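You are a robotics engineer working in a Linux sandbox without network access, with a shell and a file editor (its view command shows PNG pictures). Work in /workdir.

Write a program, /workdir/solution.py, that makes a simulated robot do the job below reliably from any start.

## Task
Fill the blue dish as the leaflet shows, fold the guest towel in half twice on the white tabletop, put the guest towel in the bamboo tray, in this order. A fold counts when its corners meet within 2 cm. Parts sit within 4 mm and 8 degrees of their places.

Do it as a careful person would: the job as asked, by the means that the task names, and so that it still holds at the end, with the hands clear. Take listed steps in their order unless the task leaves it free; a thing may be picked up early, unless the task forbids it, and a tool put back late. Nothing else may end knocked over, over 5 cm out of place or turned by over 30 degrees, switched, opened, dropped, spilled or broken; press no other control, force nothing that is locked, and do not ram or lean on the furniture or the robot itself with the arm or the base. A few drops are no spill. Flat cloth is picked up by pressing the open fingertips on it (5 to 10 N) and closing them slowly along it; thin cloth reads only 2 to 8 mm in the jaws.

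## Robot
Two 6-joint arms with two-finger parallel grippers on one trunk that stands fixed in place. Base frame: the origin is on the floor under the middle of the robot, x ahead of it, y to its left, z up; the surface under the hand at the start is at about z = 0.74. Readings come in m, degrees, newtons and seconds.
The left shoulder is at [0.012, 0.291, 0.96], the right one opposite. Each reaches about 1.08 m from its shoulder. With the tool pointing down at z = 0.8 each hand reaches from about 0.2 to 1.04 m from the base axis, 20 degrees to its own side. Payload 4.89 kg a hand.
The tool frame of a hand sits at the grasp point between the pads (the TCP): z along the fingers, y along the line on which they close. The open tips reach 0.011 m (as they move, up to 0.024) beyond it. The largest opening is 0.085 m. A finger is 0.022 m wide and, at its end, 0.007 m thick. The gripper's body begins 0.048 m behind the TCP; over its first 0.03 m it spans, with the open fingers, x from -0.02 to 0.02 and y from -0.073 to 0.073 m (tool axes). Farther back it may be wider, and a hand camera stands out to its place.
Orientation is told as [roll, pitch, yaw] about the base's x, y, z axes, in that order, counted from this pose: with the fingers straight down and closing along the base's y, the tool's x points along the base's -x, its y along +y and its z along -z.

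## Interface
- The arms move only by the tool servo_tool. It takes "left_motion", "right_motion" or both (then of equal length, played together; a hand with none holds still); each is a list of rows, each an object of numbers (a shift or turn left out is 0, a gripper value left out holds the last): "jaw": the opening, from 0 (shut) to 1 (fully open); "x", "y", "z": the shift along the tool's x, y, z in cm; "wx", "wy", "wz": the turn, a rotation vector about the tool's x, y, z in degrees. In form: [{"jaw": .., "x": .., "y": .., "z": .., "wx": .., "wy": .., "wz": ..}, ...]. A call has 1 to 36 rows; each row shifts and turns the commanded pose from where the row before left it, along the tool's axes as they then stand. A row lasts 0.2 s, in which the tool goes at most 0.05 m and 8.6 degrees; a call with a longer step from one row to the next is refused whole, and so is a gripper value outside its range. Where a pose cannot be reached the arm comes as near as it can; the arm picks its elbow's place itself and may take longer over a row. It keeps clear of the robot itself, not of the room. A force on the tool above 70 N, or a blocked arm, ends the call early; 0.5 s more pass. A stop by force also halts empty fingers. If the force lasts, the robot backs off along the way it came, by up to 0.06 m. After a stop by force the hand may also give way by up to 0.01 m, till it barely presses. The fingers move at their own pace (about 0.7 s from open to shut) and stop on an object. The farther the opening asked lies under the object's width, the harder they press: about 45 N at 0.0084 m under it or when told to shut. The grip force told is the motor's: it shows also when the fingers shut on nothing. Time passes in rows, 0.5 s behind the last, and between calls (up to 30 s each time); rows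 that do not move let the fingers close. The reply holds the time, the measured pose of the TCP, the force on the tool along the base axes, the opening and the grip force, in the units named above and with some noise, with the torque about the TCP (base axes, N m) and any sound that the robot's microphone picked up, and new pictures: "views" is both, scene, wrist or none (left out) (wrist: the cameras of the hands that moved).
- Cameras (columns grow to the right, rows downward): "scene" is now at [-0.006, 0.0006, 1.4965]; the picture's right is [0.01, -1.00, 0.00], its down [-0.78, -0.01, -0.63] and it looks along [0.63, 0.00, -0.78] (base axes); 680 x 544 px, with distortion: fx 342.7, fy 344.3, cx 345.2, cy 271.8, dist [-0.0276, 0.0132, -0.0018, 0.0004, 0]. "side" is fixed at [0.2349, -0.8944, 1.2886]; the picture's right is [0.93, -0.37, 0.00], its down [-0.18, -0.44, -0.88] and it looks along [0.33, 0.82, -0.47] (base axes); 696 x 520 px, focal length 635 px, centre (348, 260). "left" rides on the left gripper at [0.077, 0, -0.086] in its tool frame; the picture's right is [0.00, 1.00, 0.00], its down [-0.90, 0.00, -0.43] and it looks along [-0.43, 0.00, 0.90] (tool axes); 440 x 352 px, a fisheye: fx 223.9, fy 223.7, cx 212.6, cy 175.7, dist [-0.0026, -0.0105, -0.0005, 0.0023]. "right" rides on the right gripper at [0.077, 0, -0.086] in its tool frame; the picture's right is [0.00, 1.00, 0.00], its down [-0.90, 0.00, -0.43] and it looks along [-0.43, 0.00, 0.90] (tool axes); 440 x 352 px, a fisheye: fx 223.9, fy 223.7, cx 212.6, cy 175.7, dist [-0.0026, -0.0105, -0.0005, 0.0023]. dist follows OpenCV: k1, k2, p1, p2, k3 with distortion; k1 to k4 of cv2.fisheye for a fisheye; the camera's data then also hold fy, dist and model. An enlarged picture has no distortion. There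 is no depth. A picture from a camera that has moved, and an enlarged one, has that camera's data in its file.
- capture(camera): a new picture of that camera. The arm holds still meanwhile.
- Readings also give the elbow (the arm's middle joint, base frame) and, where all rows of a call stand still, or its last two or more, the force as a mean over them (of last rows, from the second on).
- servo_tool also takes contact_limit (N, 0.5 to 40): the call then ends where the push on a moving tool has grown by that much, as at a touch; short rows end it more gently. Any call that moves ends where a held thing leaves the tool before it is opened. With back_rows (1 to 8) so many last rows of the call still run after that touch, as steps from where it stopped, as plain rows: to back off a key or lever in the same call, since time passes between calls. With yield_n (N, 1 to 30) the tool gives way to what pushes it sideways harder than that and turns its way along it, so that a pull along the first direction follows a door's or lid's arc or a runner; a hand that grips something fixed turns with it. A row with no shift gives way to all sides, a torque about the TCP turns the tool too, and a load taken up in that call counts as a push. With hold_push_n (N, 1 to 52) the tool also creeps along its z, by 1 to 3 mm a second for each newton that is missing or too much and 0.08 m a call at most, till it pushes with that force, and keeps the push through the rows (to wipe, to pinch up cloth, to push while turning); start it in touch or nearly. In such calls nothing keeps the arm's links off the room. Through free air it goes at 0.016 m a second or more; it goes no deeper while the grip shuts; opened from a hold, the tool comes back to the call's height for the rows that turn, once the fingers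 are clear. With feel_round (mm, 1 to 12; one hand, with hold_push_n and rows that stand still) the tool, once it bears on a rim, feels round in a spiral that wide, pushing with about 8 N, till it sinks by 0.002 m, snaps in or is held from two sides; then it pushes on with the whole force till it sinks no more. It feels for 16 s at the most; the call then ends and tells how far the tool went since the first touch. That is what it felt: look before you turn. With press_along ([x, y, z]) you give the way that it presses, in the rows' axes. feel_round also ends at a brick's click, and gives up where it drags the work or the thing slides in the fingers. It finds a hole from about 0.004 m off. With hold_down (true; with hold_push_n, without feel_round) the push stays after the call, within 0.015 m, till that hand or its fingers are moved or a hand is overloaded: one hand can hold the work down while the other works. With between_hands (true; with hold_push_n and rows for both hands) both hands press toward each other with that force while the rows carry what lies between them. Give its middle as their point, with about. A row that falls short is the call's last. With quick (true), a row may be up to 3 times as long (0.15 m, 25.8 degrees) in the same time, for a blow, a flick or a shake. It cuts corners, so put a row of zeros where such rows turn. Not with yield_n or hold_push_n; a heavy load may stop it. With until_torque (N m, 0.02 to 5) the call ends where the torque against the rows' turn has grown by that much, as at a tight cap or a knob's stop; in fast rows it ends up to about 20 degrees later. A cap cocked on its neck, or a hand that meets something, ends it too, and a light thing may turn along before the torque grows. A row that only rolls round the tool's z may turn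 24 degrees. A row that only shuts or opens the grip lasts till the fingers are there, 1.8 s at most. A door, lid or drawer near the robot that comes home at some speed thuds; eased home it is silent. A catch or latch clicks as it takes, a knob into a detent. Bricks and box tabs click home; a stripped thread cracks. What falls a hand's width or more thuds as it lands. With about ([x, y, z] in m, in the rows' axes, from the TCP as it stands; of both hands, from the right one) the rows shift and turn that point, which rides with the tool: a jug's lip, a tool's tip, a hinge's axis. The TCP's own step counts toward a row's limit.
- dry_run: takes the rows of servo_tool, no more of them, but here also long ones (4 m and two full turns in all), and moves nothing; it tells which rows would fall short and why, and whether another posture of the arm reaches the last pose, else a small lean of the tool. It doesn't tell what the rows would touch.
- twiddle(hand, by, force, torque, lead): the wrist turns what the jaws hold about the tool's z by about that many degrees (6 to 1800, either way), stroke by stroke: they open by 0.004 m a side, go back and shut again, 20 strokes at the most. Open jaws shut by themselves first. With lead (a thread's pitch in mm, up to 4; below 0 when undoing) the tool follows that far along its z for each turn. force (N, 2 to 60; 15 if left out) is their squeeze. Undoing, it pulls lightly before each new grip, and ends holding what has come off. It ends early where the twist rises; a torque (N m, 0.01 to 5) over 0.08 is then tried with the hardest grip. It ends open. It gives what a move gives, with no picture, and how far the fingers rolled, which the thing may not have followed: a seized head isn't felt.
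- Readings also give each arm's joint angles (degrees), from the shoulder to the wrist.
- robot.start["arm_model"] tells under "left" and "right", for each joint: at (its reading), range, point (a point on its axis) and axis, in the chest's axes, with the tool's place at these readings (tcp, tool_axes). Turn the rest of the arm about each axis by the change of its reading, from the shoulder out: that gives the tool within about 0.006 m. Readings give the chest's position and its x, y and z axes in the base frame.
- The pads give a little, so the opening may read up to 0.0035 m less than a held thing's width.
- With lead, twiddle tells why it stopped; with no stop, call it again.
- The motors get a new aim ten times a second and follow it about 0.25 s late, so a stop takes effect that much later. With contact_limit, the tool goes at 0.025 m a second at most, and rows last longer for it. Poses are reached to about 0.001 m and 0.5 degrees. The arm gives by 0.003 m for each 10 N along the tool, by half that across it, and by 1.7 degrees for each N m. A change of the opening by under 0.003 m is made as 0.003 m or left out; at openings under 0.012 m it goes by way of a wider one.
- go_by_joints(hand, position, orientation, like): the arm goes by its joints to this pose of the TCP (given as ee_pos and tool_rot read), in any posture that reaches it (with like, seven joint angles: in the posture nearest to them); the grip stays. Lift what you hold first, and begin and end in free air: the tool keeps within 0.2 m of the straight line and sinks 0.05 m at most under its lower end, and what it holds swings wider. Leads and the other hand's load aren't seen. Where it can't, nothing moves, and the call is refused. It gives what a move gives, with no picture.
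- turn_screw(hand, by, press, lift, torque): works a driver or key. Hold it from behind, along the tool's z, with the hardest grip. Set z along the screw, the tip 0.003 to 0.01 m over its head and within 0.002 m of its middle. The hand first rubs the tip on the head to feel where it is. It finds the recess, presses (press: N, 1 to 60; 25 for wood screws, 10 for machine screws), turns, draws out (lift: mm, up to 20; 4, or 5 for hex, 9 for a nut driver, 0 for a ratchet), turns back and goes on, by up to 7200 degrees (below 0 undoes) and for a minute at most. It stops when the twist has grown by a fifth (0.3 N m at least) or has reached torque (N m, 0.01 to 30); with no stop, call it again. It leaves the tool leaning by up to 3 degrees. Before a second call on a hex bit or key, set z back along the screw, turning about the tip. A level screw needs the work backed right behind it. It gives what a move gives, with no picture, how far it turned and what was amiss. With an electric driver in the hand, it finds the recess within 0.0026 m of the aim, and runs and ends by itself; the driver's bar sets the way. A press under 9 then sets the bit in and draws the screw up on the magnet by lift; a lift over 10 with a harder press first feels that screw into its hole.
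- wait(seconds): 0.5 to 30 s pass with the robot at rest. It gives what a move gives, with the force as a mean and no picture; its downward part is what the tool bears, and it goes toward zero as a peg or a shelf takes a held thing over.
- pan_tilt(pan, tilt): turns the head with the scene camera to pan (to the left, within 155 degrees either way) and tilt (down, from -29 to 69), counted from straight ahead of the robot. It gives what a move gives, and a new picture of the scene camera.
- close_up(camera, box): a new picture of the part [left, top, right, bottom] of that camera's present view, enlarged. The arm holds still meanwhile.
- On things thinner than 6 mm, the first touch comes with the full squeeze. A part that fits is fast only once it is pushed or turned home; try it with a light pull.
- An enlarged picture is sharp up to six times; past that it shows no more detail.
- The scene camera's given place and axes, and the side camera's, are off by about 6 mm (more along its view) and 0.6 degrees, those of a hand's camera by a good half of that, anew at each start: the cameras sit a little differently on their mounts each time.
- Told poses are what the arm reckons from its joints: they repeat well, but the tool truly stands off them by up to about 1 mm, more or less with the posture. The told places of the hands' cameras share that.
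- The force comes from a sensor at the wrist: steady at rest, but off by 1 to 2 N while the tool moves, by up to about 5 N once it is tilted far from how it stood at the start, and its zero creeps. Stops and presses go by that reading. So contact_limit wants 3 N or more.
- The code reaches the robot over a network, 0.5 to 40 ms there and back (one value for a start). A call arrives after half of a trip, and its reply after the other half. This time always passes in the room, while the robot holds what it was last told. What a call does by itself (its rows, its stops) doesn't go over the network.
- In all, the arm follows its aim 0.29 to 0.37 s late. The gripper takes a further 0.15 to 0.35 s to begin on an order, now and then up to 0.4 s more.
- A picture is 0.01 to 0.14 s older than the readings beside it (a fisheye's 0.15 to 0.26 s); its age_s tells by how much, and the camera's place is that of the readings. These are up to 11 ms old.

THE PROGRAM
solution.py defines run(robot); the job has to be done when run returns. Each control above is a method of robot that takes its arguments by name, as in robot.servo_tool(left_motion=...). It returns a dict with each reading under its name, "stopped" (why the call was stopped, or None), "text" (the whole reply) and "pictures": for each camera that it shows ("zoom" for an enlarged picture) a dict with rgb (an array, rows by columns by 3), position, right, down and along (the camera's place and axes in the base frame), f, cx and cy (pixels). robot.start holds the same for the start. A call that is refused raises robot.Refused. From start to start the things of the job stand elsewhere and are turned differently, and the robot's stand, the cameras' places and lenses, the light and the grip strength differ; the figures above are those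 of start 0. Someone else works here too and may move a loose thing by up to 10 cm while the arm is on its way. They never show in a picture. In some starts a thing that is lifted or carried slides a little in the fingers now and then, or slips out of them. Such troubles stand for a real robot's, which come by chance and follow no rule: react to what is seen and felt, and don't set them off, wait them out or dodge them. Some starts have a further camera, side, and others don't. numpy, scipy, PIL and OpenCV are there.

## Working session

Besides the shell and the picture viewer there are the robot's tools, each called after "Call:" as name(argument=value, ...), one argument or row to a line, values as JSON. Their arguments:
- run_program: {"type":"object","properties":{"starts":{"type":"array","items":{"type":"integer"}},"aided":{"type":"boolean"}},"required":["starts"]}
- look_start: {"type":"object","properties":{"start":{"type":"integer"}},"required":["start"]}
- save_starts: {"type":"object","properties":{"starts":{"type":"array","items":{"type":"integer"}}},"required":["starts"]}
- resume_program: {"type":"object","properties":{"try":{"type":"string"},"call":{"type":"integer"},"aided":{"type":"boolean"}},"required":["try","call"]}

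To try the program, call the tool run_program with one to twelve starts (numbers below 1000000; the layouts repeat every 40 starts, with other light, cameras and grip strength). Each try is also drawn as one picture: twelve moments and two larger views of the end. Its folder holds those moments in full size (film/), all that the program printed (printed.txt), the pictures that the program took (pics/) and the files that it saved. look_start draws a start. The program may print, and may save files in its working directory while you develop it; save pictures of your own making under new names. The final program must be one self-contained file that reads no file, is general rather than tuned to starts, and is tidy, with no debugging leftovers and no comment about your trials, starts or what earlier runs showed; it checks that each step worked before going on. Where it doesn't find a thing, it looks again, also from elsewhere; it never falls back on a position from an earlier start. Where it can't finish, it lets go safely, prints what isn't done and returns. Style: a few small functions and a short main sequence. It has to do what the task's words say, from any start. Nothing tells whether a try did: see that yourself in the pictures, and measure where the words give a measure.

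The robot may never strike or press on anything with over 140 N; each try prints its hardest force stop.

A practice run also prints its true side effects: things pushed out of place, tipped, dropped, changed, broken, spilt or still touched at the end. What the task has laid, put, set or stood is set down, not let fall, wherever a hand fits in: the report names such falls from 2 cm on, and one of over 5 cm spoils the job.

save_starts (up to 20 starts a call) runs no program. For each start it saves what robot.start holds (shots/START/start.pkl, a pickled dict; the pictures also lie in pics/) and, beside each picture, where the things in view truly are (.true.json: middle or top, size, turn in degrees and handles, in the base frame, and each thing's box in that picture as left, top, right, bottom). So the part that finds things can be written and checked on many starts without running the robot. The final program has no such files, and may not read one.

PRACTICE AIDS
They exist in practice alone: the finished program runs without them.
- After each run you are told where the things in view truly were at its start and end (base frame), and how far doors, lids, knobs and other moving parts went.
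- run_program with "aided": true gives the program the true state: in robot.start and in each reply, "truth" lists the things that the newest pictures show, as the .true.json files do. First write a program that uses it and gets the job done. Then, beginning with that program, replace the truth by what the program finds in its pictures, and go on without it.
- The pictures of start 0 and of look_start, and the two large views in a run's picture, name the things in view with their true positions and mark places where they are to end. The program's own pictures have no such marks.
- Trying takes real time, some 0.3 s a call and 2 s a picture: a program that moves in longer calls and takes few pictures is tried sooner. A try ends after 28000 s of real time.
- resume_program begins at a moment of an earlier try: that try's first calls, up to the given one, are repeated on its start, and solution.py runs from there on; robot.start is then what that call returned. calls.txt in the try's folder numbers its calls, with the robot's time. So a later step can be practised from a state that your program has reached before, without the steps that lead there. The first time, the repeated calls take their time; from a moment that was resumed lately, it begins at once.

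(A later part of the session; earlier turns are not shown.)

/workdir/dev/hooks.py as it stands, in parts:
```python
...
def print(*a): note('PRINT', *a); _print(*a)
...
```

View /workdir/tmp/a.png

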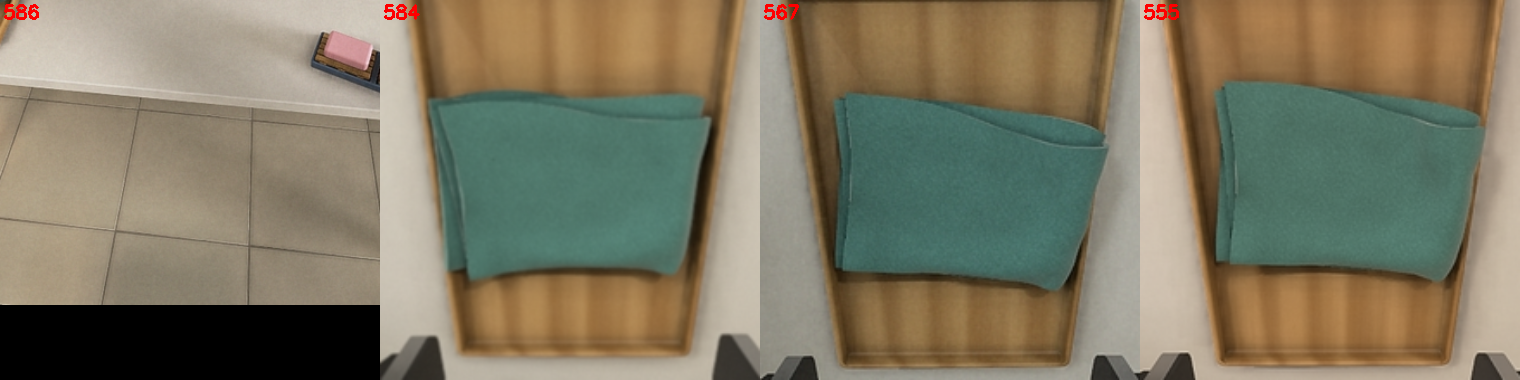

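```bash
cd /workdir && ls && wc -l solution.py && cmp solution.py good/solution_054.py && cat solution.py
```

```text
dev
good
pics
runs
shots
solution.py
src
start0
tmp
910 solution.py
"""Fill the soap dish, fold the guest towel twice and lay it in the bamboo tray."""
from collections import namedtuple
from contextlib import contextmanager, suppress

import cv2
import numpy as np
from scipy.optimize import least_squares
from scipy.spatial.transform import Rotation

TABLE = 0.74
UP = np.array([0.0, 0.0, 1.0])


class Failed(Exception):
    """A step could not be done."""


# ---------------------------------------------------------------- geometry

def unit(v):
    return np.asarray(v, float) / np.linalg.norm(v)


def distance(a, b):
    """The distance as seen from above."""
    return np.hypot(a[0] - b[0], a[1] - b[1])


def heading(v):
    return np.degrees(np.arctan2(v[1], v[0]))


def direction(yaw):
    return np.array([np.cos(np.radians(yaw)), np.sin(np.radians(yaw)), 0.0])


def turn(rotation_vector):
    return Rotation.from_rotvec(rotation_vector, degrees=True).as_matrix()


def half_turn(yaw):
    """The same line as yaw, told between -90 and 90 degrees."""
    return (yaw + 90) % 180 - 90


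def at(point, height):
    """The point at that height over the table."""
    return np.array([point[0], point[1], TABLE + height])


def box(length, width, low, high, rounding=0.0):
    """Centres of the corner roundings of a box that is given in millimetres."""
    x, y = length / 2 - rounding, width / 2 - rounding
    return np.array([(i, j, k) for i in (-x, x) for j in (-y, y) for k in (low + rounding, high - rounding)]) / 1000


# ---------------------------------------------------------------- things

# A thing's colour is told against the table's white: its range of hues, its least chroma and its least brightness.
# Its points, swollen by its rounding, span its outline. Of a hollow thing, only the rim is sure to show that colour.
Thing = namedtuple("Thing", "name hues chroma brightness points rounding hollow", defaults=[0.0, False])
# A thing's pose: yaw in degrees, lift is the height of its foot over the table.
Pose = namedtuple("Pose", "x y yaw lift", defaults=[0.0])

DISH = Thing("dish", (105, 160), 0.13, 0.0, np.vstack([box(143, 65.7, 8, 16, 3.6), box(143, 63, 0, 8, 3.6)]), 0.0036, hollow=True)
DRAINER = Thing("drainer", (-75, -51), 0.22, 0.25, np.vstack([box(84.4, 54.3, 13.5, 17), box(69, 54.3, 0, 13)]))
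SOAP = Thing("soap", (-15, 40), 0.14, 0.25, box(67.6, 43.4, 0, 22, 5), 0.005)
BRUSH = Thing("nailbrush", (-51.5, -22), 0.18, 0.0, box(31.5, 53.5, 12, 28, 4.2), 0.0042)
TRAY = Thing("tray", (-75, -48), 0.22, 0.0, box(320, 230, 0, 22, 5), 0.005, hollow=True)
TOWEL = Thing("towel", (165, 205), 0.15, 0.0, box(277, 421, 0, 5))
# The soap as it looks in glaring light, and the things as they look on their side, on their end or on their back.
PALE_SOAP = SOAP._replace(chroma=0.07)
TOPPLED = (SOAP._replace(points=box(22, 67.6, 0, 43.4, 5)),
           BRUSH._replace(points=box(16, 53.5, 0, 31.5, 4.2)),
           BRUSH._replace(points=box(16, 31.5, 0, 53.5, 4.2)),
           BRUSH._replace(points=box(31.5, 53.5, 0, 16, 4.2), hollow=True))


def size(thing):
    """Length, width and height of the top."""
    return thing.points.max(0) * [2, 2, 1] + np.array([2, 2, 1]) * thing.rounding


def placed(points, pose):
    return np.asarray(points) @ turn(UP * pose.yaw).T + at(pose, pose.lift)


def offsets(points, pose):
    """How far points lie from a pose's middle, along and across it."""
    return np.abs((points - at(pose, 0)) @ turn(UP * pose.yaw))[..., :2]


# ---------------------------------------------------------------- pictures

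SIDES = np.array([direction(yaw)[:2] for yaw in range(0, 360, 6)])
# Widths of streaks to cut off and of gaps to bridge. The last two part a thing from its neighbours, but would cut off a rim.
CLEANINGS = (0, 0.006), (0.002, 0), (0.007, 0.006), (0.012, 0)


def project(picture, points):
    """Pixels and depths of points in a picture without distortion."""
    offset = np.asarray(points) - picture["position"]
    depth = offset @ picture["along"]
    plane = np.stack([offset @ picture["right"], offset @ picture["down"]], -1) / depth[..., None]
    return plane * picture["f"] + [picture["cx"], picture["cy"]], depth


def on_level(picture, pixels, height):
    """Where the rays through pixels meet the level at that height over the table."""
    plane = (np.asarray(pixels, float) - [picture["cx"], picture["cy"]]) / picture["f"]
    rays = plane @ np.array([picture["right"], picture["down"]]) + picture["along"]
    return picture["position"] + rays * ((TABLE + height - picture["position"][2]) / rays[..., 2:])


def log_colours(rgb):
    return np.log(cv2.GaussianBlur(rgb.astype(np.float32), (0, 0), 1.2) + 4)


def white_in(rgb):
    """The colour of a picture's paler part, which as a rule is the table: red against green, green, blue against green."""
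    logs = log_colours(rgb).reshape(-1, 3)
    pale = logs[logs.min(1) >= np.percentile(logs.min(1), 60)]
    return np.median(pale - pale[:, [1]] * [1, 0, 1], 0)


def colours(picture):
    """Hue, chroma and brightness of each pixel against the white of the table."""
    logs, white = log_colours(picture["rgb"]), picture["white"]
    red, blue = (logs[..., k] - logs[..., 1] - white[k] for k in (0, 2))
    return np.degrees(np.arctan2(blue, red)), np.hypot(red, blue), np.exp(logs.max(-1) - white[1])


def silhouette(picture, points):
    """The pixels that a convex body with these corners covers."""
    corners = cv2.convexHull(project(picture, points)[0].round().astype(np.int32))
    return cv2.fillConvexPoly(np.zeros(picture["rgb"].shape[:2], np.uint8), corners, 1) > 0


def colour_mask(picture, thing):
    """The pixels in the thing's colour, but for those of the fingers."""
    hue, chroma, brightness = colours(picture)
    low, high = thing.hues
    mask = ((hue - low) % 360 < high - low) & (chroma > thing.chroma) & (brightness > thing.brightness)
    for finger in picture["fingers"]:
        mask &= ~silhouette(picture, finger)
    return mask.astype(np.uint8)


def outlines(picture, mask, streak=0.0, gap=0.006):
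    """The outlines, in pixels, of a mask's patches, largest first. Streaks are cut off and gaps bridged."""
    scale = picture["f"] / (picture["position"][2] - TABLE)
    streak, gap = (int(width / 2 * scale) * 2 + 3 for width in (streak, gap))
    mask = cv2.morphologyEx(mask, cv2.MORPH_OPEN, cv2.getStructuringElement(cv2.MORPH_ELLIPSE, (streak, streak)))
    mask = cv2.morphologyEx(mask, cv2.MORPH_CLOSE, np.ones((gap, gap), np.uint8))
    found = cv2.findContours(mask, cv2.RETR_EXTERNAL, cv2.CHAIN_APPROX_NONE)[0]
    return [outline[:, 0] for outline in sorted(found, key=cv2.contourArea, reverse=True) if cv2.contourArea(outline) > 40]


def misfit(picture, hull, thing, pose):
    """By how many pixels a patch's hull stands out from the thing's shape on every side."""
    pixels, depth = project(picture, placed(thing.points, pose))
    return (hull @ SIDES.T).max(0) - (pixels @ SIDES.T + (thing.rounding * picture["f"] / depth)[:, None]).max(0)


def fit(picture, hull, thing, guess, free):
    """The pose near guess in which the thing, hidden in part or not, shows this hull, and the share of sides that match."""
    def misfits(values):
        gaps = misfit(picture, hull, thing, Pose(*values, *guess[free:]))
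        return np.where(gaps > 0, gaps, -2 * np.log1p(np.abs(gaps) / 2))
    result = least_squares(misfits, guess[:free], x_scale=[0.001, 0.001, 1, 0.001][:free], max_nfev=40)
    result = least_squares(misfits, result.x, x_scale=[0.001, 0.001, 1, 0.001][:free], max_nfev=40, loss="cauchy", f_scale=1.5)
    return Pose(*result.x, *guess[free:]), np.exp(-(result.fun / 2.5) ** 2).mean()


Sighting = namedtuple("Sighting", "pose match hull thing picture")


def sighting(picture, hull, hulls, thing, start, free):
    """The thing fitted to a hull and to the other pieces of it that show."""
    pose = fit(picture, hull, thing, start, free)[0]
    pieces = np.vstack([hull] + [piece for piece in hulls if misfit(picture, piece, thing, pose).max() < 6])
    return Sighting(*fit(picture, pieces, thing, pose, free), pieces, thing, picture)


def is_plausible(seen, mask, guess):
    """Whether the fitted thing lies near the guess and, unless it is hollow, shows its colour over much of its shape."""
    if not -0.005 < seen.pose.lift < 0.06 or distance(seen.pose, guess) > 0.14:
        return False
    pixels = mask[silhouette(seen.picture, placed(seen.thing.points, seen.pose))]
    return seen.thing.hollow or pixels.sum() > 0.45 * pixels.size


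def sightings(picture, thing, guess=None, lifts=()):
    """Where the thing may be, the likeliest first. Near a guess it may be hidden in part or seen in pieces.

    With lifts, it may stand at one of these heights instead of the guess's or, less likely, at any other.
    """
    lift, ahead = (guess.lift, guess.yaw) if guess else (0.0, 0.0)
    mask, cleanings = colour_mask(picture, thing), CLEANINGS[:2] if thing.hollow else CLEANINGS
    hulls = [cv2.convexHull(outline)[:, 0] for cleaning in cleanings for outline in outlines(picture, mask, *cleaning)]
    found = []
    for hull in hulls:
        flat = on_level(picture, hull, lift + thing.points[:, 2].mean())[:, :2].astype(np.float32)
        if not (0.02 if guess else 0.5) < cv2.contourArea(flat) / size(thing)[:2].prod() < 2.5:
            continue
        (x, y), _, yaw = cv2.minAreaRect(flat)
        starts = [Pose(x, y, yaw, lift), Pose(x, y, yaw + 90, lift)] + [guess] * bool(guess)
        plain = [sighting(picture, hull, hulls, thing, start, 3) for start in starts]
        best = max(plain, key=lambda seen: seen.match).pose
        found += [(seen, 0.0) for seen in plain]
        found += [(sighting(picture, hull, hulls, thing, best._replace(lift=other), 3), 0.08) for other in lifts if other != lift]
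        found += [(sighting(picture, hull, hulls, thing, best, 4), 0.2)] if lifts else []
    found.sort(key=lambda pair: pair[1] - pair[0].match + (2 * distance(pair[0].pose, guess) if guess else 0))
    return [seen._replace(pose=seen.pose._replace(yaw=ahead + half_turn(seen.pose.yaw - ahead)))
            for seen, _ in found if not guess or is_plausible(seen, mask, guess)]


def clutter(picture, seen, dish):
    """Places that are taken up by the dish and by whatever else a picture shows besides the sighted thing."""
    rows, columns = np.nonzero(colours(picture)[1][::3, ::3] > 0.22)
    places = on_level(picture, np.stack([columns, rows], -1) * 3, 0.015)
    own = cv2.convexHull(on_level(seen.picture, seen.hull, 0.015)[:, :2].astype(np.float32))
    others = places[[cv2.pointPolygonTest(own, place[:2], True) < -0.003 for place in places]]
    return np.vstack([others, placed(np.mgrid[-71:72:2, -32:33:2, 0:1].reshape(3, -1).T / 1000, dish)])


def corrected(picture, error):
    """The picture with its camera shifted (mm) and turned (degrees) along the camera's own axes."""
    axes = np.array([picture["right"], picture["down"], picture["along"]], float)
    right, down, along = turn(error[3:]).T @ axes
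    return dict(picture, position=picture["position"] + error[:3] @ axes / 1000, right=right, down=down, along=along)


def mount_error(views):
    """The camera's error on its mount that makes all sightings of a thing agree, and the misfit left."""
    def misfits(values):
        gaps = [misfit(corrected(seen.picture, values[3:]), seen.hull, seen.thing, Pose(*values[:3])) for seen in views]
        return np.concatenate([*gaps, values[3:] / [2, 2, 3, 0.15, 0.15, 0.15]])
    result = least_squares(misfits, [*views[-1].pose[:3]] + [0] * 6, x_scale=[0.001, 0.001] + [1] * 7, loss="soft_l1", f_scale=1.5)
    return result.x[3:], np.abs(result.fun[:-6]).mean()


def divider_side(picture, dish):
    """Above 0 if the dish's divider lies ahead of its middle, below 0 if behind."""
    along, across = np.meshgrid(np.arange(-40, 40.1, 0.5), np.arange(-18, 18.1, 1.0))
    pixels = project(picture, placed(np.stack([along, across, 0 * along + 14], -1) / 1000, dish))[0]
    grey = cv2.remap(picture["rgb"].mean(-1).astype(np.float32), pixels.astype(np.float32), None, cv2.INTER_LINEAR)
    edges = np.abs(np.diff(np.log(np.median(grey, 0) + 4)))
    return edges[-56:].sum() - edges[:56].sum()


# ---------------------------------------------------------------- arms

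# A hand's pose is [x, y, z, yaw, lean x, lean y]: the fingers point down and, by lean degrees, along x and y.
HANDS = ("left", "right")
ARM_BASES = {"left": (0.06, 0.42), "right": (0.06, -0.42)}
PARKED = {"left": [0.42, 0.62, 1.1, 0, 0, 0], "right": [0.42, -0.62, 1.1, 0, 0, 0]}
WRIST_REACH = 0.905
HAND_LENGTH = 0.26
OPEN = 0.085


def tool_axes(pose):
    return turn(np.cross([*pose[4:], 0], UP)) @ turn(UP * pose[3]) @ np.diag([-1.0, 1.0, -1.0])


def hand_pose(readings, hand):
    axes = Rotation.from_euler("xyz", readings[hand + "_tool_rot"], degrees=True).as_matrix()
    lean = -axes[:2, 2] / max(np.hypot(*axes[:2, 2]), 1e-9) * np.degrees(np.arccos(min(axes[2, 2], 1)))
    yaw = heading(turn(np.cross(UP, [*lean, 0])) @ axes[:, 0])
    return np.array([*readings[hand + "_ee_pos"], yaw, *lean])


def finger_length(opening):
    """How far the fingertips stand out beyond the TCP."""
    return np.interp(opening, [0, 0.02, 0.04, 0.055, 0.07, OPEN], [0.0236, 0.024, 0.0222, 0.0198, 0.0161, 0.0106])


def aim(hand, tips, yaw, opening, lean=(0, 0)):
    """The hand's pose with its fingertips there, leaning further if the arm's reach demands it."""
    lean = np.array(lean[:2], float)
    outward = tips[:2] - tool_axes([0, 0, 0, 0, *lean])[:2, 2] * HAND_LENGTH - ARM_BASES[hand]
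    lean += unit(outward) * np.degrees(max(0, np.linalg.norm(outward) - WRIST_REACH) / HAND_LENGTH)
    pose = np.array([*tips, yaw, *lean])
    return shifted(pose, -tool_axes(pose)[:, 2] * finger_length(opening))


def shifted(pose, shift):
    return pose + np.array([*shift, 0, 0, 0])


def rows_along(poses):
    """The rows of servo_tool that lead from the first pose through the others."""
    rows = []
    for here, there in zip(poses, poses[1:]):
        axes = tool_axes(here)
        twist = Rotation.from_matrix(axes.T @ tool_axes(there)).as_rotvec(degrees=True)
        rows.append(dict(zip(("x", "y", "z", "wx", "wy", "wz"), map(float, [*(there - here)[:3] @ axes * 100, *twist]))))
    return rows


class Rig:
    """The robot with its newest readings and what it has learnt about its cameras."""

    def __init__(self, robot):
        self.robot = robot
        self.readings = dict(robot.start)
        self.mount_errors = {camera: np.zeros(6) for camera in (*HANDS, "scene")}
        self.whites = {camera: [] for camera in (*HANDS, "scene")}

    def pose(self, hand):
        return hand_pose(self.readings, hand)

    def opening(self, hand):
        return self.readings[hand + "_width"]

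    def tips(self, hand):
        pose = self.pose(hand)
        return pose[:3] + tool_axes(pose)[:, 2] * finger_length(self.opening(hand))
< truncated lines 331-602 >
...p, which stands nearly as high as it is carried."""
    along, across, _ = (rig.tips("right") - at(dish, 0)) @ turn(UP * dish.yaw)
    beside, stops = np.copysign(0.07, across), []
    if part.thing is BRUSH and along < part.along - 0.01:
        stops += [(along, beside, 0)] if abs(across) < abs(beside) else []
        stops += [(part.along, beside, 0)]
    for x, y, _ in placed(stops + [(part.along, 0, 0)], dish):
        rig.move({"right": holding(part, Pose(x, y, dish.yaw, CARRY_LIFT))}, 0.025)


def line_up(rig, part, dish, tray):
    """Line the held part up with its seat, by sight of both; returns its slide in the hand and the dish's pose."""
    known = [dish]
    for _ in range(4):
        carry(rig, part, known[-1])
        goal = seat(part, known[-1])
        picture = rig.look("right", at(goal, 0.02) - direction(half_turn(goal.yaw)) * 0.03, 0.115)
        slide = slide_in_hand(rig, picture, part)
        seen = best_sighting(picture, DISH, known[-1], tray)
        if not seen:
            break
        for dish in known:
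            if distance(seen.pose, dish) < 0.004 and abs(seen.pose.yaw - dish.yaw) < 3:
                return slide, dish
        known.append(seen.pose)
    raise Failed("the dish is not where it was")


def set_down(rig, part, dish, tray):
    """Lower the held part onto its seat, anew if it meets the rim, and let go; returns whether it got right down."""
    for _ in range(3):
        slide, dish = line_up(rig, part, dish, tray)
        goal = shifted(holding(part, seat(part, dish)), -slide)
        depth = rig.pose("right")[2] - goal[2]
        rig.move({"right": shifted(goal, UP * depth)}, 0.01)
        rig.feel_down("right", depth + 0.003)
        landed = rig.pose("right")[2] < goal[2] + 0.008
        if landed:
            break
    leave(rig)
    return landed


def put_in_dish(rig, part, dish, tray):
    """Put one part in its place, by touch and by sight; returns the dish's pose."""
    pose, landed = survey(rig, part.thing, tray), True
    for tries_left in range(12, -1, -1):
        dish = locate(rig, "right", DISH, dish, tray).pose
        seen = locate(rig, "right", part.thing, pose, tray, (0.0, part.lift))
        on_dish, upright = is_on_dish(seen.pose, dish), seen.thing is part.thing
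        level, landed = landed and upright and seen.match > 0.5, False
        if level and is_seated(part, seen.pose, dish):
            return dish
        if tries_left:
            with second_chance(rig, ["right"]):
                if not on_dish and is_hemmed_in(seen, dish):
                    draw_aside(rig, seen, dish, tray)
                elif not upright or (on_dish and not level):
                    put_aside(rig, part, seen, dish, tray, roll=not on_dish)
                else:
                    pick(rig, part, seen.pose)
                    landed = set_down(rig, part, dish, tray)
            pose = Pose(*rig.tips("right")[:2], rig.pose("right")[3], part.lift * landed)
    raise Failed(f"the {part.thing.name} is not in its place")


def fill_dish(rig, tray):
    dish = calibrate(rig, "right", DISH, survey(rig, DISH, tray), tray)
    if divider_side(hover(rig, "right", DISH, dish, half_turn(dish.yaw)), dish) < 0:
        dish = dish._replace(yaw=dish.yaw + 180)
    # The soap sits loose on the drainer, so it is checked once more at the end.
    for part in (*PARTS, PARTS[1]):
        dish = put_in_dish(rig, part, dish, tray)


# ---------------------------------------------------------------- the towel

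# The towel as seen from above. A corner is named by its side and its end, 1 standing for left and for far.
Cloth = namedtuple("Cloth", "outline middle left ahead extent")
SIDE = {"left": 1, "right": -1}
LAYER = 0.005
# The outline's extent along left and ahead after 0, 1 and 2 folds, and how far off it is when corners just fail to meet.
SHAPES = (((0.431, 0.292), (0.03, 0.03)), ((0.434, 0.147), (0.02, 0.012)), ((0.218, 0.144), (0.013, 0.02)))


def towel_outline(rig, hand, centre, radius, height):
    picture = rig.look(hand, at(centre, 0), radius)
    found = outlines(picture, colour_mask(picture, TOWEL))
    if not found:
        raise Failed("the towel is not where it was")
    return on_level(picture, found[0], height) * [1, 1, 0]


def cloth(outline):
    middle, _, yaw = cv2.minAreaRect(outline[:, :2].astype(np.float32))
    ahead = direction((yaw + 45) % 90 - 45)
    left = np.cross(UP, ahead)
    return Cloth(outline, np.array([*middle, 0]), left, ahead, np.ptp([outline @ left, outline @ ahead], axis=1))


def survey_towel(rig, tray):
    for picture in overviews(rig, tray):
        for outline in outlines(picture, colour_mask(picture, TOWEL)):
            towel = cloth(on_level(picture, outline, LAYER))
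            if 0.01 < towel.extent.prod() < 0.2 and in_row(Pose(*towel.middle), tray):
                return towel
    raise Failed("the towel is not to be seen")


def view_towel(rig, tray):
    """The towel as the left hand's camera sees it from high above its middle."""
    towel = survey_towel(rig, tray)
    for _ in range(3):
        centre = towel.middle
        rig.move({"left": aim("left", at(centre, 0.3), 0, OPEN)})
        towel = cloth(towel_outline(rig, "left", centre, 0.3, LAYER * (2 if towel.extent[0] < 0.3 else 1)))
        if distance(towel.middle, centre) < 0.04:
            break
    return towel


def folds_in(towel):
    for folds, (extent, tolerance) in enumerate(SHAPES):
        if (np.abs(towel.extent - extent) < tolerance).all():
            return folds
    raise Failed("the towel lies neither flat nor neatly folded")


def corner(towel, side, end):
    return towel.outline[np.argmax(towel.outline @ (side * towel.left + end * towel.ahead))]


def corner_shift(rig, hand, towel, side, end):
    """How far a corner lies from where it was seen before."""
    before = corner(towel, side, end)
    return corner(towel._replace(outline=towel_outline(rig, hand, before, 0.05, LAYER)), side, end) - before


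def come_down(rig, spots, yaws, opening, height, lean=(0, 0)):
    """Bring the fingertips, so far apart, to just over the cloth."""
    rig.move({hand: aim(hand, at(spots[hand], height + 0.07), yaws[hand], opening, lean) for hand in spots})
    rig.grip(spots, opening)
    rig.move({hand: aim(hand, at(spots[hand], height + 0.003), yaws[hand], opening, lean) for hand in spots}, 0.005, contact_limit=10)


def check_hold(rig, hands):
    if min(rig.opening(hand) for hand in hands) < 0.0022:
        raise Failed("the towel is not in the fingers")


def pinch(rig, hands, opening):
    """Press the open fingertips on the cloth and close them slowly along it."""
    rows = [{}] * 4 + [{"jaw": float(width / OPEN)} for width in np.linspace(opening, 0, 10)] + [{}] * 3
    rig.servo({hand: rows for hand in hands}, hold_push_n=7)
    check_hold(rig, hands)


def pinch_left_edge(rig, towel, tray, share, layers, opening, lean):
    """Pinch all layers, that share of the way along the left edge: one finger goes down beside them, one on top."""
    spot = corner(towel, 1, -1) * (1 - share) + corner(towel, 1, 1) * share
    beside = towel.outline[np.abs((towel.outline - spot) @ towel.ahead) < 0.012]
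    spot += towel.left * (((beside - spot) @ towel.left).max() + 0.005 - opening / 2)
    if abs((offsets(spot, tray) - size(TRAY)[:2] / 2).max()) < opening / 2:
        raise Failed("the tray's rim would be pinched with the towel")
    come_down(rig, {"left": spot}, {"left": heading(towel.ahead)}, opening, LAYER * (layers + 1) / 2 + 0.002, -towel.left * lean)
    if np.linalg.norm(corner_shift(rig, "left", towel, 1, -1)) > 0.006 * layers:
        raise Failed("the towel has moved")
    pinch(rig, ["left"], opening)


def arch(rig, hand, start, end, height, angles):
    """Poses along half an ellipse from start to end; past its top the wrist leans ahead of the fingers."""
    back = unit((start - end) * [1, 1, 0])
    poses = []
    for angle in angles:
        tips = start + (end - start) * (1 - np.cos(np.radians(angle))) / 2 + UP * height * np.sin(np.radians(angle))
        poses.append(aim(hand, tips, rig.pose(hand)[3], 0, back * max(0, angle - 90) / 2))
    return poses


def release(rig, hands, opening, onward):
    """Open the fingers and draw them off the edge, so that what was pinched up rolls out flat."""
    rig.grip(hands, opening)
    rig.shift(hands, onward * 0.07, 0.008)
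    rig.shift(hands, UP * 0.06)
    rig.grip(hands, OPEN)


def square_up(rig, towel, tray):
    """Draw the towel by its near corners to a place beside the tray where both hands reach it; False if it lies there."""
    spots = {hand: corner(towel, side, -1) + towel.ahead * 0.04 - side * towel.left * 0.03 for hand, side in SIDE.items()}
    left_x, right_x = (min(spots[hand][0], max(tray.x - 0.13, 0.51)) for hand in HANDS)
    left_y = tray.y - size(TRAY)[1] / 2 - 0.062
    right_y = left_y - np.sqrt(distance(*spots.values()) ** 2 - (left_x - right_x) ** 2)
    goals = {"left": np.array([left_x, left_y, 0]), "right": np.array([right_x, right_y, 0])}
    if max(distance(goals[hand], spots[hand]) for hand in HANDS) < 0.015:
        return False
    twist = heading(goals["left"] - goals["right"]) - heading(spots["left"] - spots["right"])
    come_down(rig, spots, {hand: heading(-side * towel.left) for hand, side in SIDE.items()}, 0.04, LAYER)
    ways = {hand: np.array([*(goals[hand] - spots[hand]), twist, 0, 0]) for hand in HANDS}
    shares = [0] * 4 + list(np.linspace(0, 1, 20))
    rig.follow({hand: [rig.pose(hand) + ways[hand] * share for share in shares] for hand in HANDS}, hold_push_n=5)
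    rig.shift(HANDS, UP * 0.06)
    rig.grip(HANDS, OPEN)
    return True


def first_fold(rig, towel):
    """Lay the far edge on the near one, with a hand at each corner."""
    spots = {hand: corner(towel, side, 1) - towel.ahead * 0.015 - side * towel.left * 0.024 for hand, side in SIDE.items()}
    come_down(rig, spots, {hand: heading(-side * towel.left) for hand, side in SIDE.items()}, 0.04, LAYER)
    if max(np.linalg.norm(corner_shift(rig, hand, towel, side, 1)) for hand, side in SIDE.items()) > 0.013:
        raise Failed("the towel has moved")
    pinch(rig, HANDS, 0.04)
    starts = {hand: at(rig.tips(hand), LAYER) for hand in HANDS}
    ends = {}
    for hand, side in SIDE.items():
        # The left corner stays a little short sideways: it gains that much on the inside of the second fold.
        near, far = corner(towel, side, -1), corner(towel, side, 1)
        sideways = (far - near) @ towel.left * (0.6 + 0.4 * side) - 0.024 * side
        ends[hand] = at(near + towel.ahead * (0.065 - 0.007 * side) + towel.left * sideways, 0.022)

    def swing(angles):
        rig.follow({hand: arch(rig, hand, starts[hand], ends[hand], 0.085, angles) for hand in HANDS})
        check_hold(rig, HANDS)

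    try:
        swing(range(9, 91, 9))
        for hand, side in SIDE.items():
            ends[hand] += towel.ahead * np.clip(corner_shift(rig, hand, towel, side, -1) @ towel.ahead - 0.015, -0.015, 0.015)
        swing(range(99, 181, 9))
    except Failed:
        for angle in (90, 45, 9):
            rig.move({hand: arch(rig, hand, starts[hand], ends[hand], 0.085, [angle])[0] for hand in HANDS}, 0.02)
        raise
    release(rig, HANDS, 0.021, -towel.ahead)


def second_fold(rig, towel, tray):
    """Lift the left end, which draws the strip away from the dish, and lay it on the right end where that then lies."""
    pinch_left_edge(rig, towel, tray, 0.36, 2, 0.045, 8)
    start, yaw = rig.tips("left"), rig.pose("left")[3]
    across = (start - corner(towel, 1, -1)) @ towel.ahead
    rig.move({"left": aim("left", at(start + towel.left * 0.03, 0.2), yaw, 0)}, 0.012)
    rig.move({"left": aim("left", at(start - towel.left * 0.06, 0.14), yaw, 0)}, 0.012)
    check_hold(rig, ["left"])
    top = rig.tips("left")
    lying = towel._replace(outline=towel_outline(rig, "left", top - towel.left * 0.21, 0.11, LAYER))
    near, far = corner(lying, -1, -1), corner(lying, -1, 1)
    if not (0.1 < distance(near, far) < 0.18 and (top - near) @ towel.left > 0.12):
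        raise Failed("the towel's right end is not to be seen")
    end = at(near + unit(far - near) * across + towel.left * 0.0635, 0.03)
    rig.follow({"left": arch(rig, "left", at(2 * top - end, LAYER), end, top[2] - TABLE - 0.017, range(96, 181, 6))})
    release(rig, ["left"], 0.025, -towel.left)


def draw_into_tray(rig, towel, tray):
    """Take the towel by its last crease and draw it over the rim. The wrist trails, which keeps the layers even."""
    pinch_left_edge(rig, towel, tray, 0.5, 4, 0.05, 25)
    left = direction(tray.yaw + 90)
    goal = at(tray, 0) + left * (towel.extent[0] - 0.152)
    rig.move({"left": aim("left", at(rig.tips("left") - towel.left * 0.005, 0.055), rig.pose("left")[3], 0, towel.left * 17)}, 0.008)
    for short, height, lean in ((0.09, 0.055, 17), (0.0, 0.045, 17), (-0.003, 0.035, -40)):
        rig.move({"left": aim("left", at(goal - left * short, height), tray.yaw, 0, left * lean)}, 0.012)
        check_hold(rig, ["left"])
    rig.grip(["left"], 0.04, rows=3)
    rig.shift(["left"], -tool_axes(rig.pose("left"))[:, 2] * 0.08, 0.01)
    rig.grip(["left"], OPEN)


def is_in_tray(towel, tray):
    return (offsets(towel.outline, tray) < size(TRAY)[:2] / 2 + 0.008).all()


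def fold_towel(rig, tray):
    tray = calibrate(rig, "left", TRAY, survey(rig, TRAY), tray)
    for tries_left in range(9, -1, -1):
        towel = view_towel(rig, tray)
        folds = folds_in(towel)
        if folds == 2:
            return
        if tries_left:
            with second_chance(rig, HANDS):
                if folds == 1:
                    second_fold(rig, towel, tray)
                elif tries_left < 5 or not square_up(rig, towel, tray):
                    first_fold(rig, towel)
    raise Failed("the towel is not folded twice")


def put_in_tray(rig, tray):
    for tries_left in range(4, -1, -1):
        rig.park()
        tray = locate(rig, "left", TRAY, tray, tray).pose
        towel = view_towel(rig, tray)
        if folds_in(towel) == 2 and is_in_tray(towel, tray):
            return
        if not tries_left or corner(towel, 1, -1)[1] > tray.y + 0.08:
            break
        with second_chance(rig, ["left"]):
            draw_into_tray(rig, towel, tray)
    raise Failed("the towel does not lie in the tray")


# ---------------------------------------------------------------- the job

def run(robot):
    rig = Rig(robot)
    to_do = {"fill the dish": fill_dish, "fold the towel twice": fold_towel, "put the towel in the tray": put_in_tray}
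    try:
        tray = survey(rig, TRAY)
        for name, step in list(to_do.items()):
            step(rig, tray)
            del to_do[name]
    except Exception as trouble:
        print(f"Stopped: {trouble}. Not done: {', '.join(to_do)}.")
    for hand in HANDS:
        with suppress(Failed):
            rig.let_go([hand])
            rig.park([hand])
```

```bash
cd /workdir && ls runs | tail -15; ls runs/054_start586 runs/054_start586/pics | tail -40; cat runs/054_start586/printed.txt; tail -30 runs/054_start586/calls.txt
```

```text
053_start573
053_start574
053_start575
054_start576
054_start577
054_start578
054_start579
054_start580
054_start581
054_start582
054_start583
054_start584
054_start585
054_start586
054_start587
147_zoom.json
147_zoom.png
151_zoom.json
151_zoom.png
152_zoom.json
152_zoom.png
156_zoom.json
156_zoom.png
157_zoom.json
157_zoom.png
167_zoom.json
167_zoom.png
169_zoom.json
169_zoom.png
174_zoom.json
174_zoom.png
179_zoom.json
179_zoom.png
188_zoom.json
188_zoom.png
190_zoom.json
190_zoom.png
193_zoom.json
193_zoom.png
195_zoom.json
195_zoom.png
197_zoom.json
197_zoom.png
200_zoom.json
200_zoom.png
204_zoom.json
204_zoom.png
218_zoom.json
218_zoom.png
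220_zoom.json
220_zoom.png
222_zoom.json
222_zoom.png
224_zoom.json
224_zoom.png
167 322.6 s servo_tool
168 322.6 s close_up
169 324.8 s servo_tool
170 326.5 s servo_tool
171 330.1 s servo_tool
172 330.2 s close_up
173 336.7 s servo_tool
174 339.0 s servo_tool
175 343.9 s servo_tool
176 346.4 s servo_tool
177 349.5 s servo_tool
178 351.8 s servo_tool
179 354.3 s servo_tool
180 356.2 s servo_tool
181 357.2 s servo_tool
182 359.9 s servo_tool
183 362.4 s servo_tool
184 362.4 s close_up
185 365.0 s servo_tool
186 365.1 s close_up
187 367.6 s servo_tool
188 367.7 s close_up
189 369.0 s servo_tool
190 369.0 s close_up
191 370.2 s servo_tool
192 371.2 s servo_tool
193 373.7 s servo_tool
194 374.8 s servo_tool
195 375.9 s servo_tool
196 377.0 s servo_tool
```

```bash
cd /workdir && sed -n 331,602p solution.py
```

```text
            raise Failed(f"{control} was refused: {refusal}") from None

    def servo(self, rows, **options):
        """Play the rows of each hand; a stop that was not asked for is a failure."""
        for first in range(0, len(next(iter(rows.values()))), 36):
            reply = self.call("servo_tool", **{hand + "_motion": rows[hand][first:first + 36] for hand in rows}, **options)
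            self.readings.update(reply)
            if reply["stopped"] and "contact_limit" not in options:
                raise Failed(reply["stopped"])

    def follow(self, paths, **options):
        self.servo({hand: rows_along([self.pose(hand), *path]) + [{}] for hand, path in paths.items()}, **options)

    def move(self, goals, step=0.04, **options):
        """Take the hands straight to their goals, step metres a row at most."""
        ways = np.array([goal - self.pose(hand) for hand, goal in goals.items()])
        rows = int(max(np.linalg.norm(ways[:, :3], axis=1).max() / step, np.linalg.norm(ways[:, 3:], axis=1).max() / 7.5)) + 1
        self.follow({hand: np.linspace(self.pose(hand), goal, rows + 1)[1:] for hand, goal in goals.items()}, **options)

    def shift(self, hands, shift, step=0.02, **options):
        self.move({hand: shifted(self.pose(hand), shift) for hand in hands}, step, **options)

    def feel_down(self, hand, depth):
        """Sink gently by depth or until something is touched, and ease off again."""
        count = min(int(depth / 0.0015) + 1, 35)
        path = [shifted(self.pose(hand), -UP * sunk) for sunk in [*np.linspace(0, depth, count + 1), depth - 0.001]]
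        self.servo({hand: rows_along(path)}, contact_limit=4, back_rows=1)

    def grip(self, hands, opening, rows=1):
        self.servo({hand: [{"jaw": float(width / OPEN)} for width in np.linspace(self.opening(hand), opening, rows + 1)[1:].clip(0, OPEN)]
                    + [{}] for hand in hands})

    def rise(self, hands, height):
        for hand in hands:
            if self.tips(hand)[2] < TABLE + height - 0.005:
                self.shift([hand], UP * (TABLE + height - self.tips(hand)[2]))

    def park(self, hands=HANDS):
        self.rise(hands, 0.12)
        self.move({hand: np.array(PARKED[hand], float) for hand in hands})

    def let_go(self, hands):
        """Set down whatever the hands may hold, open them and lift them clear."""
        for hand in hands:
            if self.readings[hand + "_gripper_force"] > 5 and self.opening(hand) > 0.002:
                self.feel_down(hand, max(self.tips(hand)[2] - TABLE - 0.02, 0.001))
        for hand in hands:
            self.grip([hand], self.opening(hand) + 0.014)
            self.rise([hand], 0.11)
        self.grip(hands, OPEN)

    def white(self, camera, rgb):
        """The table's white in a picture or, if that shows too little of the table, as the camera mostly sees it."""
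        white = white_in(rgb)
        self.whites[camera].append(white)
        usual = np.median(self.whites[camera], 0)
        return white if np.abs(white - usual)[::2].max() < 0.1 else usual

    def look(self, camera, centre, radius):
        """An enlarged picture of a round patch of the table."""
        lens = self.robot.start["pictures"][camera]
        rim = centre + np.array([direction(yaw) for yaw in range(0, 360, 15)]) * radius
        if camera in HANDS:
            then, now = hand_pose(self.robot.start, camera), self.pose(camera)
            rim = (rim - now[:3]) @ tool_axes(now) @ tool_axes(then).T + then[:3]
        x, y, z = np.array([lens["right"], lens["down"], lens["along"]]) @ (rim - lens["position"]).T
        spread = np.arctan2(np.hypot(x, y), z) / np.hypot(x, y) if camera in HANDS else 1 / np.maximum(z, 0.01)
        pixels = (np.array([x, y]).T * spread[:, None] * lens["f"] + [lens["cx"], lens["cy"]]).clip(0, lens["rgb"].shape[1::-1])
        picture = self.call("close_up", camera=camera, box=[int(edge) for edge in (*pixels.min(0), *pixels.max(0))])["pictures"]["zoom"]
        fingers = self.fingers(camera) if camera in HANDS else []
        return corrected(dict(picture, fingers=fingers, white=self.white(camera, picture["rgb"])), self.mount_errors[camera])


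@contextmanager
def second_chance(rig, hands):
    """If what is tried goes wrong, let go and carry on, so that it can be tried anew."""
    try:
        yield
    except Failed as trouble:
        print("Trying again:", trouble)
        rig.let_go(hands)


# ---------------------------------------------------------------- finding things

def in_row(pose, tray):
    """Whether a pose lies in one row with the tray, as the things of the job do. The leaflet's pictures stand behind."""
    return abs(pose.x - tray.x) < 0.25 and -1.03 < pose.y - tray.y < 0.25


def overviews(rig, tray=None):
    """Pictures of the table: from the head with the arms out of the way, then from each hand held high."""
    rig.park()
    yield rig.look("scene", at((tray.x + 0.1, tray.y - 0.4), 0), 0.66) if tray else rig.look("scene", at((0.8, 0), 0), 0.9)
    for hand, y in (("right", -0.25), ("right", -0.45), ("left", 0.1), ("left", 0.4)):
        rig.move({hand: aim(hand, at((0.7, y), 0.34), 0, OPEN)})
        picture = rig.look(hand, at((0.7, y), 0), 0.35)
        rig.park([hand])
        yield picture


def survey(rig, thing, tray=None):
    """The thing's rough pose: from the first view that shows it well, else from the one that shows it best."""
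    found = []
    for picture in overviews(rig, tray):
        found += [seen for seen in sightings(picture, thing) if (in_row(seen.pose, tray) if tray else seen.pose.x > 0.3)]
        if any(seen.match > 0.55 for seen in found):
            break
    if not any(seen.match > 0.3 for seen in found):
        raise Failed(f"the {thing.name} is not to be seen")
    return max(found, key=lambda seen: seen.match).pose


def hover(rig, hand, thing, pose, yaw):
    """Hold the open hand over the thing and take a picture of it."""
    length = size(thing)[0]
    rig.move({hand: aim(hand, at(pose, max(0.11, 0.75 * length)), yaw, OPEN)})
    return rig.look(hand, at(pose, pose.lift + 0.01), length / 2 + max(0.04, 0.22 * length))


def best_sighting(picture, thing, guess, tray, lifts=()):
    """The likeliest sighting of the thing: as it should look or, if that fits badly, paler or toppled."""
    found = sightings(picture, thing, guess, lifts)[:1]
    if not found or found[0].match < 0.7:
        if thing is SOAP:
            found += [seen._replace(thing=SOAP) for seen in sightings(picture, PALE_SOAP, guess, lifts)[:1]]
        for toppled in TOPPLED:
            if toppled.name == thing.name:
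                found += sightings(picture, toppled, guess._replace(lift=0.0))[:1]
    found = [seen for seen in found if seen.match > 0.3 and in_row(seen.pose, tray)]
    return max(found, key=lambda seen: seen.match + 0.1 * (seen.thing is thing) - 2 * distance(seen.pose, guess), default=None)


def locate(rig, hand, thing, guess, tray, lifts=()):
    """The thing as seen from close above; it is sought anew, and viewed from other sides, if it is not near the guess."""
    for attempt, swerve in enumerate((0, 0, 0, 45, -45, 0, 0)):
        seen = best_sighting(hover(rig, hand, thing, guess, half_turn(guess.yaw + swerve)), thing, guess, tray, lifts)
        if seen and distance(seen.pose, guess) < 0.012 and (seen.match > 0.5 or attempt > 4):
            return seen
        guess = seen.pose if seen and attempt != 2 else survey(rig, thing, tray)
    raise Failed(f"the {thing.name} cannot be made out")


def calibrate(rig, hand, thing, guess, tray):
    """Learn how the hand's camera sits on its mount by viewing a thing from three sides; returns the thing's pose."""
    for tolerance in (1.2, 1.2, 2.5):
        views = []
        for yaw in (0, -80, 80):
            seen = best_sighting(hover(rig, hand, thing, guess, yaw), thing, guess, tray)
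            if seen:
                views.append(seen)
                guess = seen.pose
        if len(views) < 3:
            guess = survey(rig, thing, tray)
            continue
        error, rest = mount_error(views)
        if rest < tolerance:
            rig.mount_errors[hand] = error
            return locate(rig, hand, thing, guess, tray).pose
    raise Failed(f"the views of the {thing.name} do not agree")


def free_spot(rig, hand, seen, dish, tray):
    """The nearest of the places round a sighted thing that have the most room for it and for the fingers."""
    centre = at(seen.pose, 0)
    rig.move({hand: aim(hand, centre + UP * 0.25, 0, OPEN)})
    taken = clutter(rig.look(hand, centre, 0.22), seen, dish)
    spots = [centre + direction(yaw) * radius for radius in np.arange(0, 0.16, 0.01) for yaw in range(0, 360, 18)]
    return min(spots, key=lambda spot: (abs(spot[0] - tray.x) > 0.16, max((distance(taken.T, spot) < 0.062).sum(), 2)))


# ---------------------------------------------------------------- the dish

# In the leaflet's order: where each part sits along the dish and over the table, and how deep the fingers take it.
Part = namedtuple("Part", "thing along lift depth")
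PARTS = (Part(DRAINER, -0.0234, 0.005, 0.0085), Part(SOAP, -0.0234, 0.022, 0.016), Part(BRUSH, 0.0484, 0.005, 0.013))
CARRY_LIFT = 0.048


def seat(part, dish):
    return Pose(*placed([part.along, 0, 0], dish)[:2], dish.yaw, part.lift)


def is_seated(part, pose, dish):
    goal = seat(part, dish)
    return distance(pose, goal) < 0.003 and abs(pose.lift - goal.lift) < 0.006 and abs(half_turn(pose.yaw - goal.yaw)) < 6


def is_on_dish(pose, dish):
    return (offsets(at(pose, 0), dish) < [0.068, 0.025]).all()


def is_hemmed_in(seen, dish):
    """Whether something is in the way where the fingers have to go down."""
    along, across = offsets(clutter(seen.picture, seen, dish), seen.pose).T
    return ((along < 0.013) & (np.abs(across - size(seen.thing)[1] / 2 - 0.008) < 0.007)).sum() > 12


def holding(part, pose, lean=0):
    """The right hand's pose when it holds the part in that pose, the fingers leaning along it."""
    _, width, height = size(part.thing)
    yaw = half_turn(pose.yaw)
    return aim("right", at(pose, pose.lift + height - part.depth), yaw, width, direction(yaw) * lean)


def pick(rig, part, pose, lean=0):
    """Take the part across its width and lift it just clear of the other things."""
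    _, width, height = size(part.thing)
    rig.grip(["right"], width + 0.012)
    rig.move({"right": shifted(holding(part, pose, lean), UP * 0.045)})
    rig.feel_down("right", 0.046)
    if rig.tips("right")[2] > TABLE + pose.lift + height + 0.003:
        raise Failed(f"the fingers do not get down beside the {part.thing.name}")
    rig.grip(["right"], width - 0.010, rows=4)
    if abs(rig.opening("right") - width) > 0.004:
        raise Failed(f"the {part.thing.name} is not in the fingers")
    rig.shift(["right"], UP * max(CARRY_LIFT - pose.lift, 0.012), 0.012)


def leave(rig):
    rig.grip(["right"], rig.opening("right") + 0.010, rows=3)
    rig.shift(["right"], UP * 0.04, 0.01)
    rig.grip(["right"], OPEN)


def put_aside(rig, part, seen, dish, tray, roll):
    """Put a part that lies badly on a free spot, where it settles; with roll, turn it over by a quarter on the way."""
    spot = free_spot(rig, "right", seen, dish, tray)
    pick(rig, part._replace(thing=seen.thing), seen.pose, 25 * roll)
    over_spot, yaw = at(spot, rig.tips("right")[2] - TABLE), -75 if roll else rig.pose("right")[3]
    rig.move({"right": aim("right", over_spot, yaw, rig.opening("right"), direction(yaw) * -55 * roll)}, 0.025)
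    rig.feel_down("right", rig.tips("right")[2] - TABLE)
    leave(rig)


def draw_aside(rig, seen, dish, tray):
    """Draw a part to a free spot with the shut fingertips on its top."""
    way = free_spot(rig, "right", seen, dish, tray) - at(seen.pose, 0)
    rig.grip(["right"], 0)
    rig.move({"right": aim("right", at(seen.pose, 0.07), half_turn(seen.pose.yaw), 0)})
    rig.feel_down("right", 0.06)
    rig.follow({"right": [shifted(rig.pose("right"), way * share) for share in np.linspace(-0.2, 1, 30).clip(0)]}, hold_push_n=5)
    leave(rig)


def slide_in_hand(rig, picture, part):
    """How far the part is seen to have slid in the fingers from where they took it."""
    _, width, height = size(part.thing)
    if abs(rig.opening("right") - width) > 0.004:
        raise Failed(f"the {part.thing.name} has slipped out")
    tips, yaw = rig.tips("right"), rig.pose("right")[3]
    meant = Pose(*tips[:2], yaw, tips[2] - TABLE + part.depth - height)
    for pose, match, *_ in sightings(picture, part.thing, meant, [meant.lift]):
        along, sunk = (at(pose, 0) - tips) @ direction(yaw), meant.lift - pose.lift
        if match > 0.5 and distance(pose, meant) < 0.03 and abs(pose.yaw - yaw) < 15 and -0.005 < sunk < 0.02:
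            return direction(yaw) * along * (abs(along) > 0.002) - UP * max(sunk, 0)
    return np.zeros(3)


def carry(rig, part, dish):
    """Bring the held part over its seat. The nailbrush goes round the soap, which stands nearly as high as it is carried."""
    along, across, _ = (rig.tips("right") - at(dish, 0)) @ turn(UP * dish.yaw)
    beside, stops = np.copysign(0.07, across), []
    if part.thing is BRUSH and along < part.along - 0.01:
        stops += [(along, beside, 0)] if abs(across) < abs(beside) else []
        stops += [(part.along, beside, 0)]
    for x, y, _ in placed(stops + [(part.along, 0, 0)], dish):
        rig.move({"right": holding(part, Pose(x, y, dish.yaw, CARRY_LIFT))}, 0.025)


def line_up(rig, part, dish, tray):
    """Line the held part up with its seat, by sight of both; returns its slide in the hand and the dish's pose."""
```

```bash
cd /workdir && ls runs/054_start586 && ls runs/054_start586/film && python3 - <<'E'
from PIL import Image
import glob
d='runs/054_start586/pics/'
fs=sorted(glob.glob(d+'*_zoom.png'))[-4:]
print(fs)
ims=[Image.open(f).convert('RGB') for f in fs]
W=700
ims=[i.resize((W,int(i.height*W/i.width))) for i in ims]
H=max(i.height for i in ims)
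m=Image.new('RGB',(2*W,2*H))
for k,i in enumerate(ims): m.paste(i,((k%2)*W,(k//2)*H))
m.save('tmp/a.png')
E
```

```text
calls.txt
film
film.png
pics
printed.txt
solution.py
00_0s.png
01_24s.png
02_50s.png
03_78s.png
04_102s.png
05_122s.png
06_148s.png
07_176s.png
08_210s.png
09_274s.png
10_323s.png
11_377s.png
['runs/054_start586/pics/218_zoom.png', 'runs/054_start586/pics/220_zoom.png', 'runs/054_start586/pics/222_zoom.png', 'runs/054_start586/pics/224_zoom.png']
```

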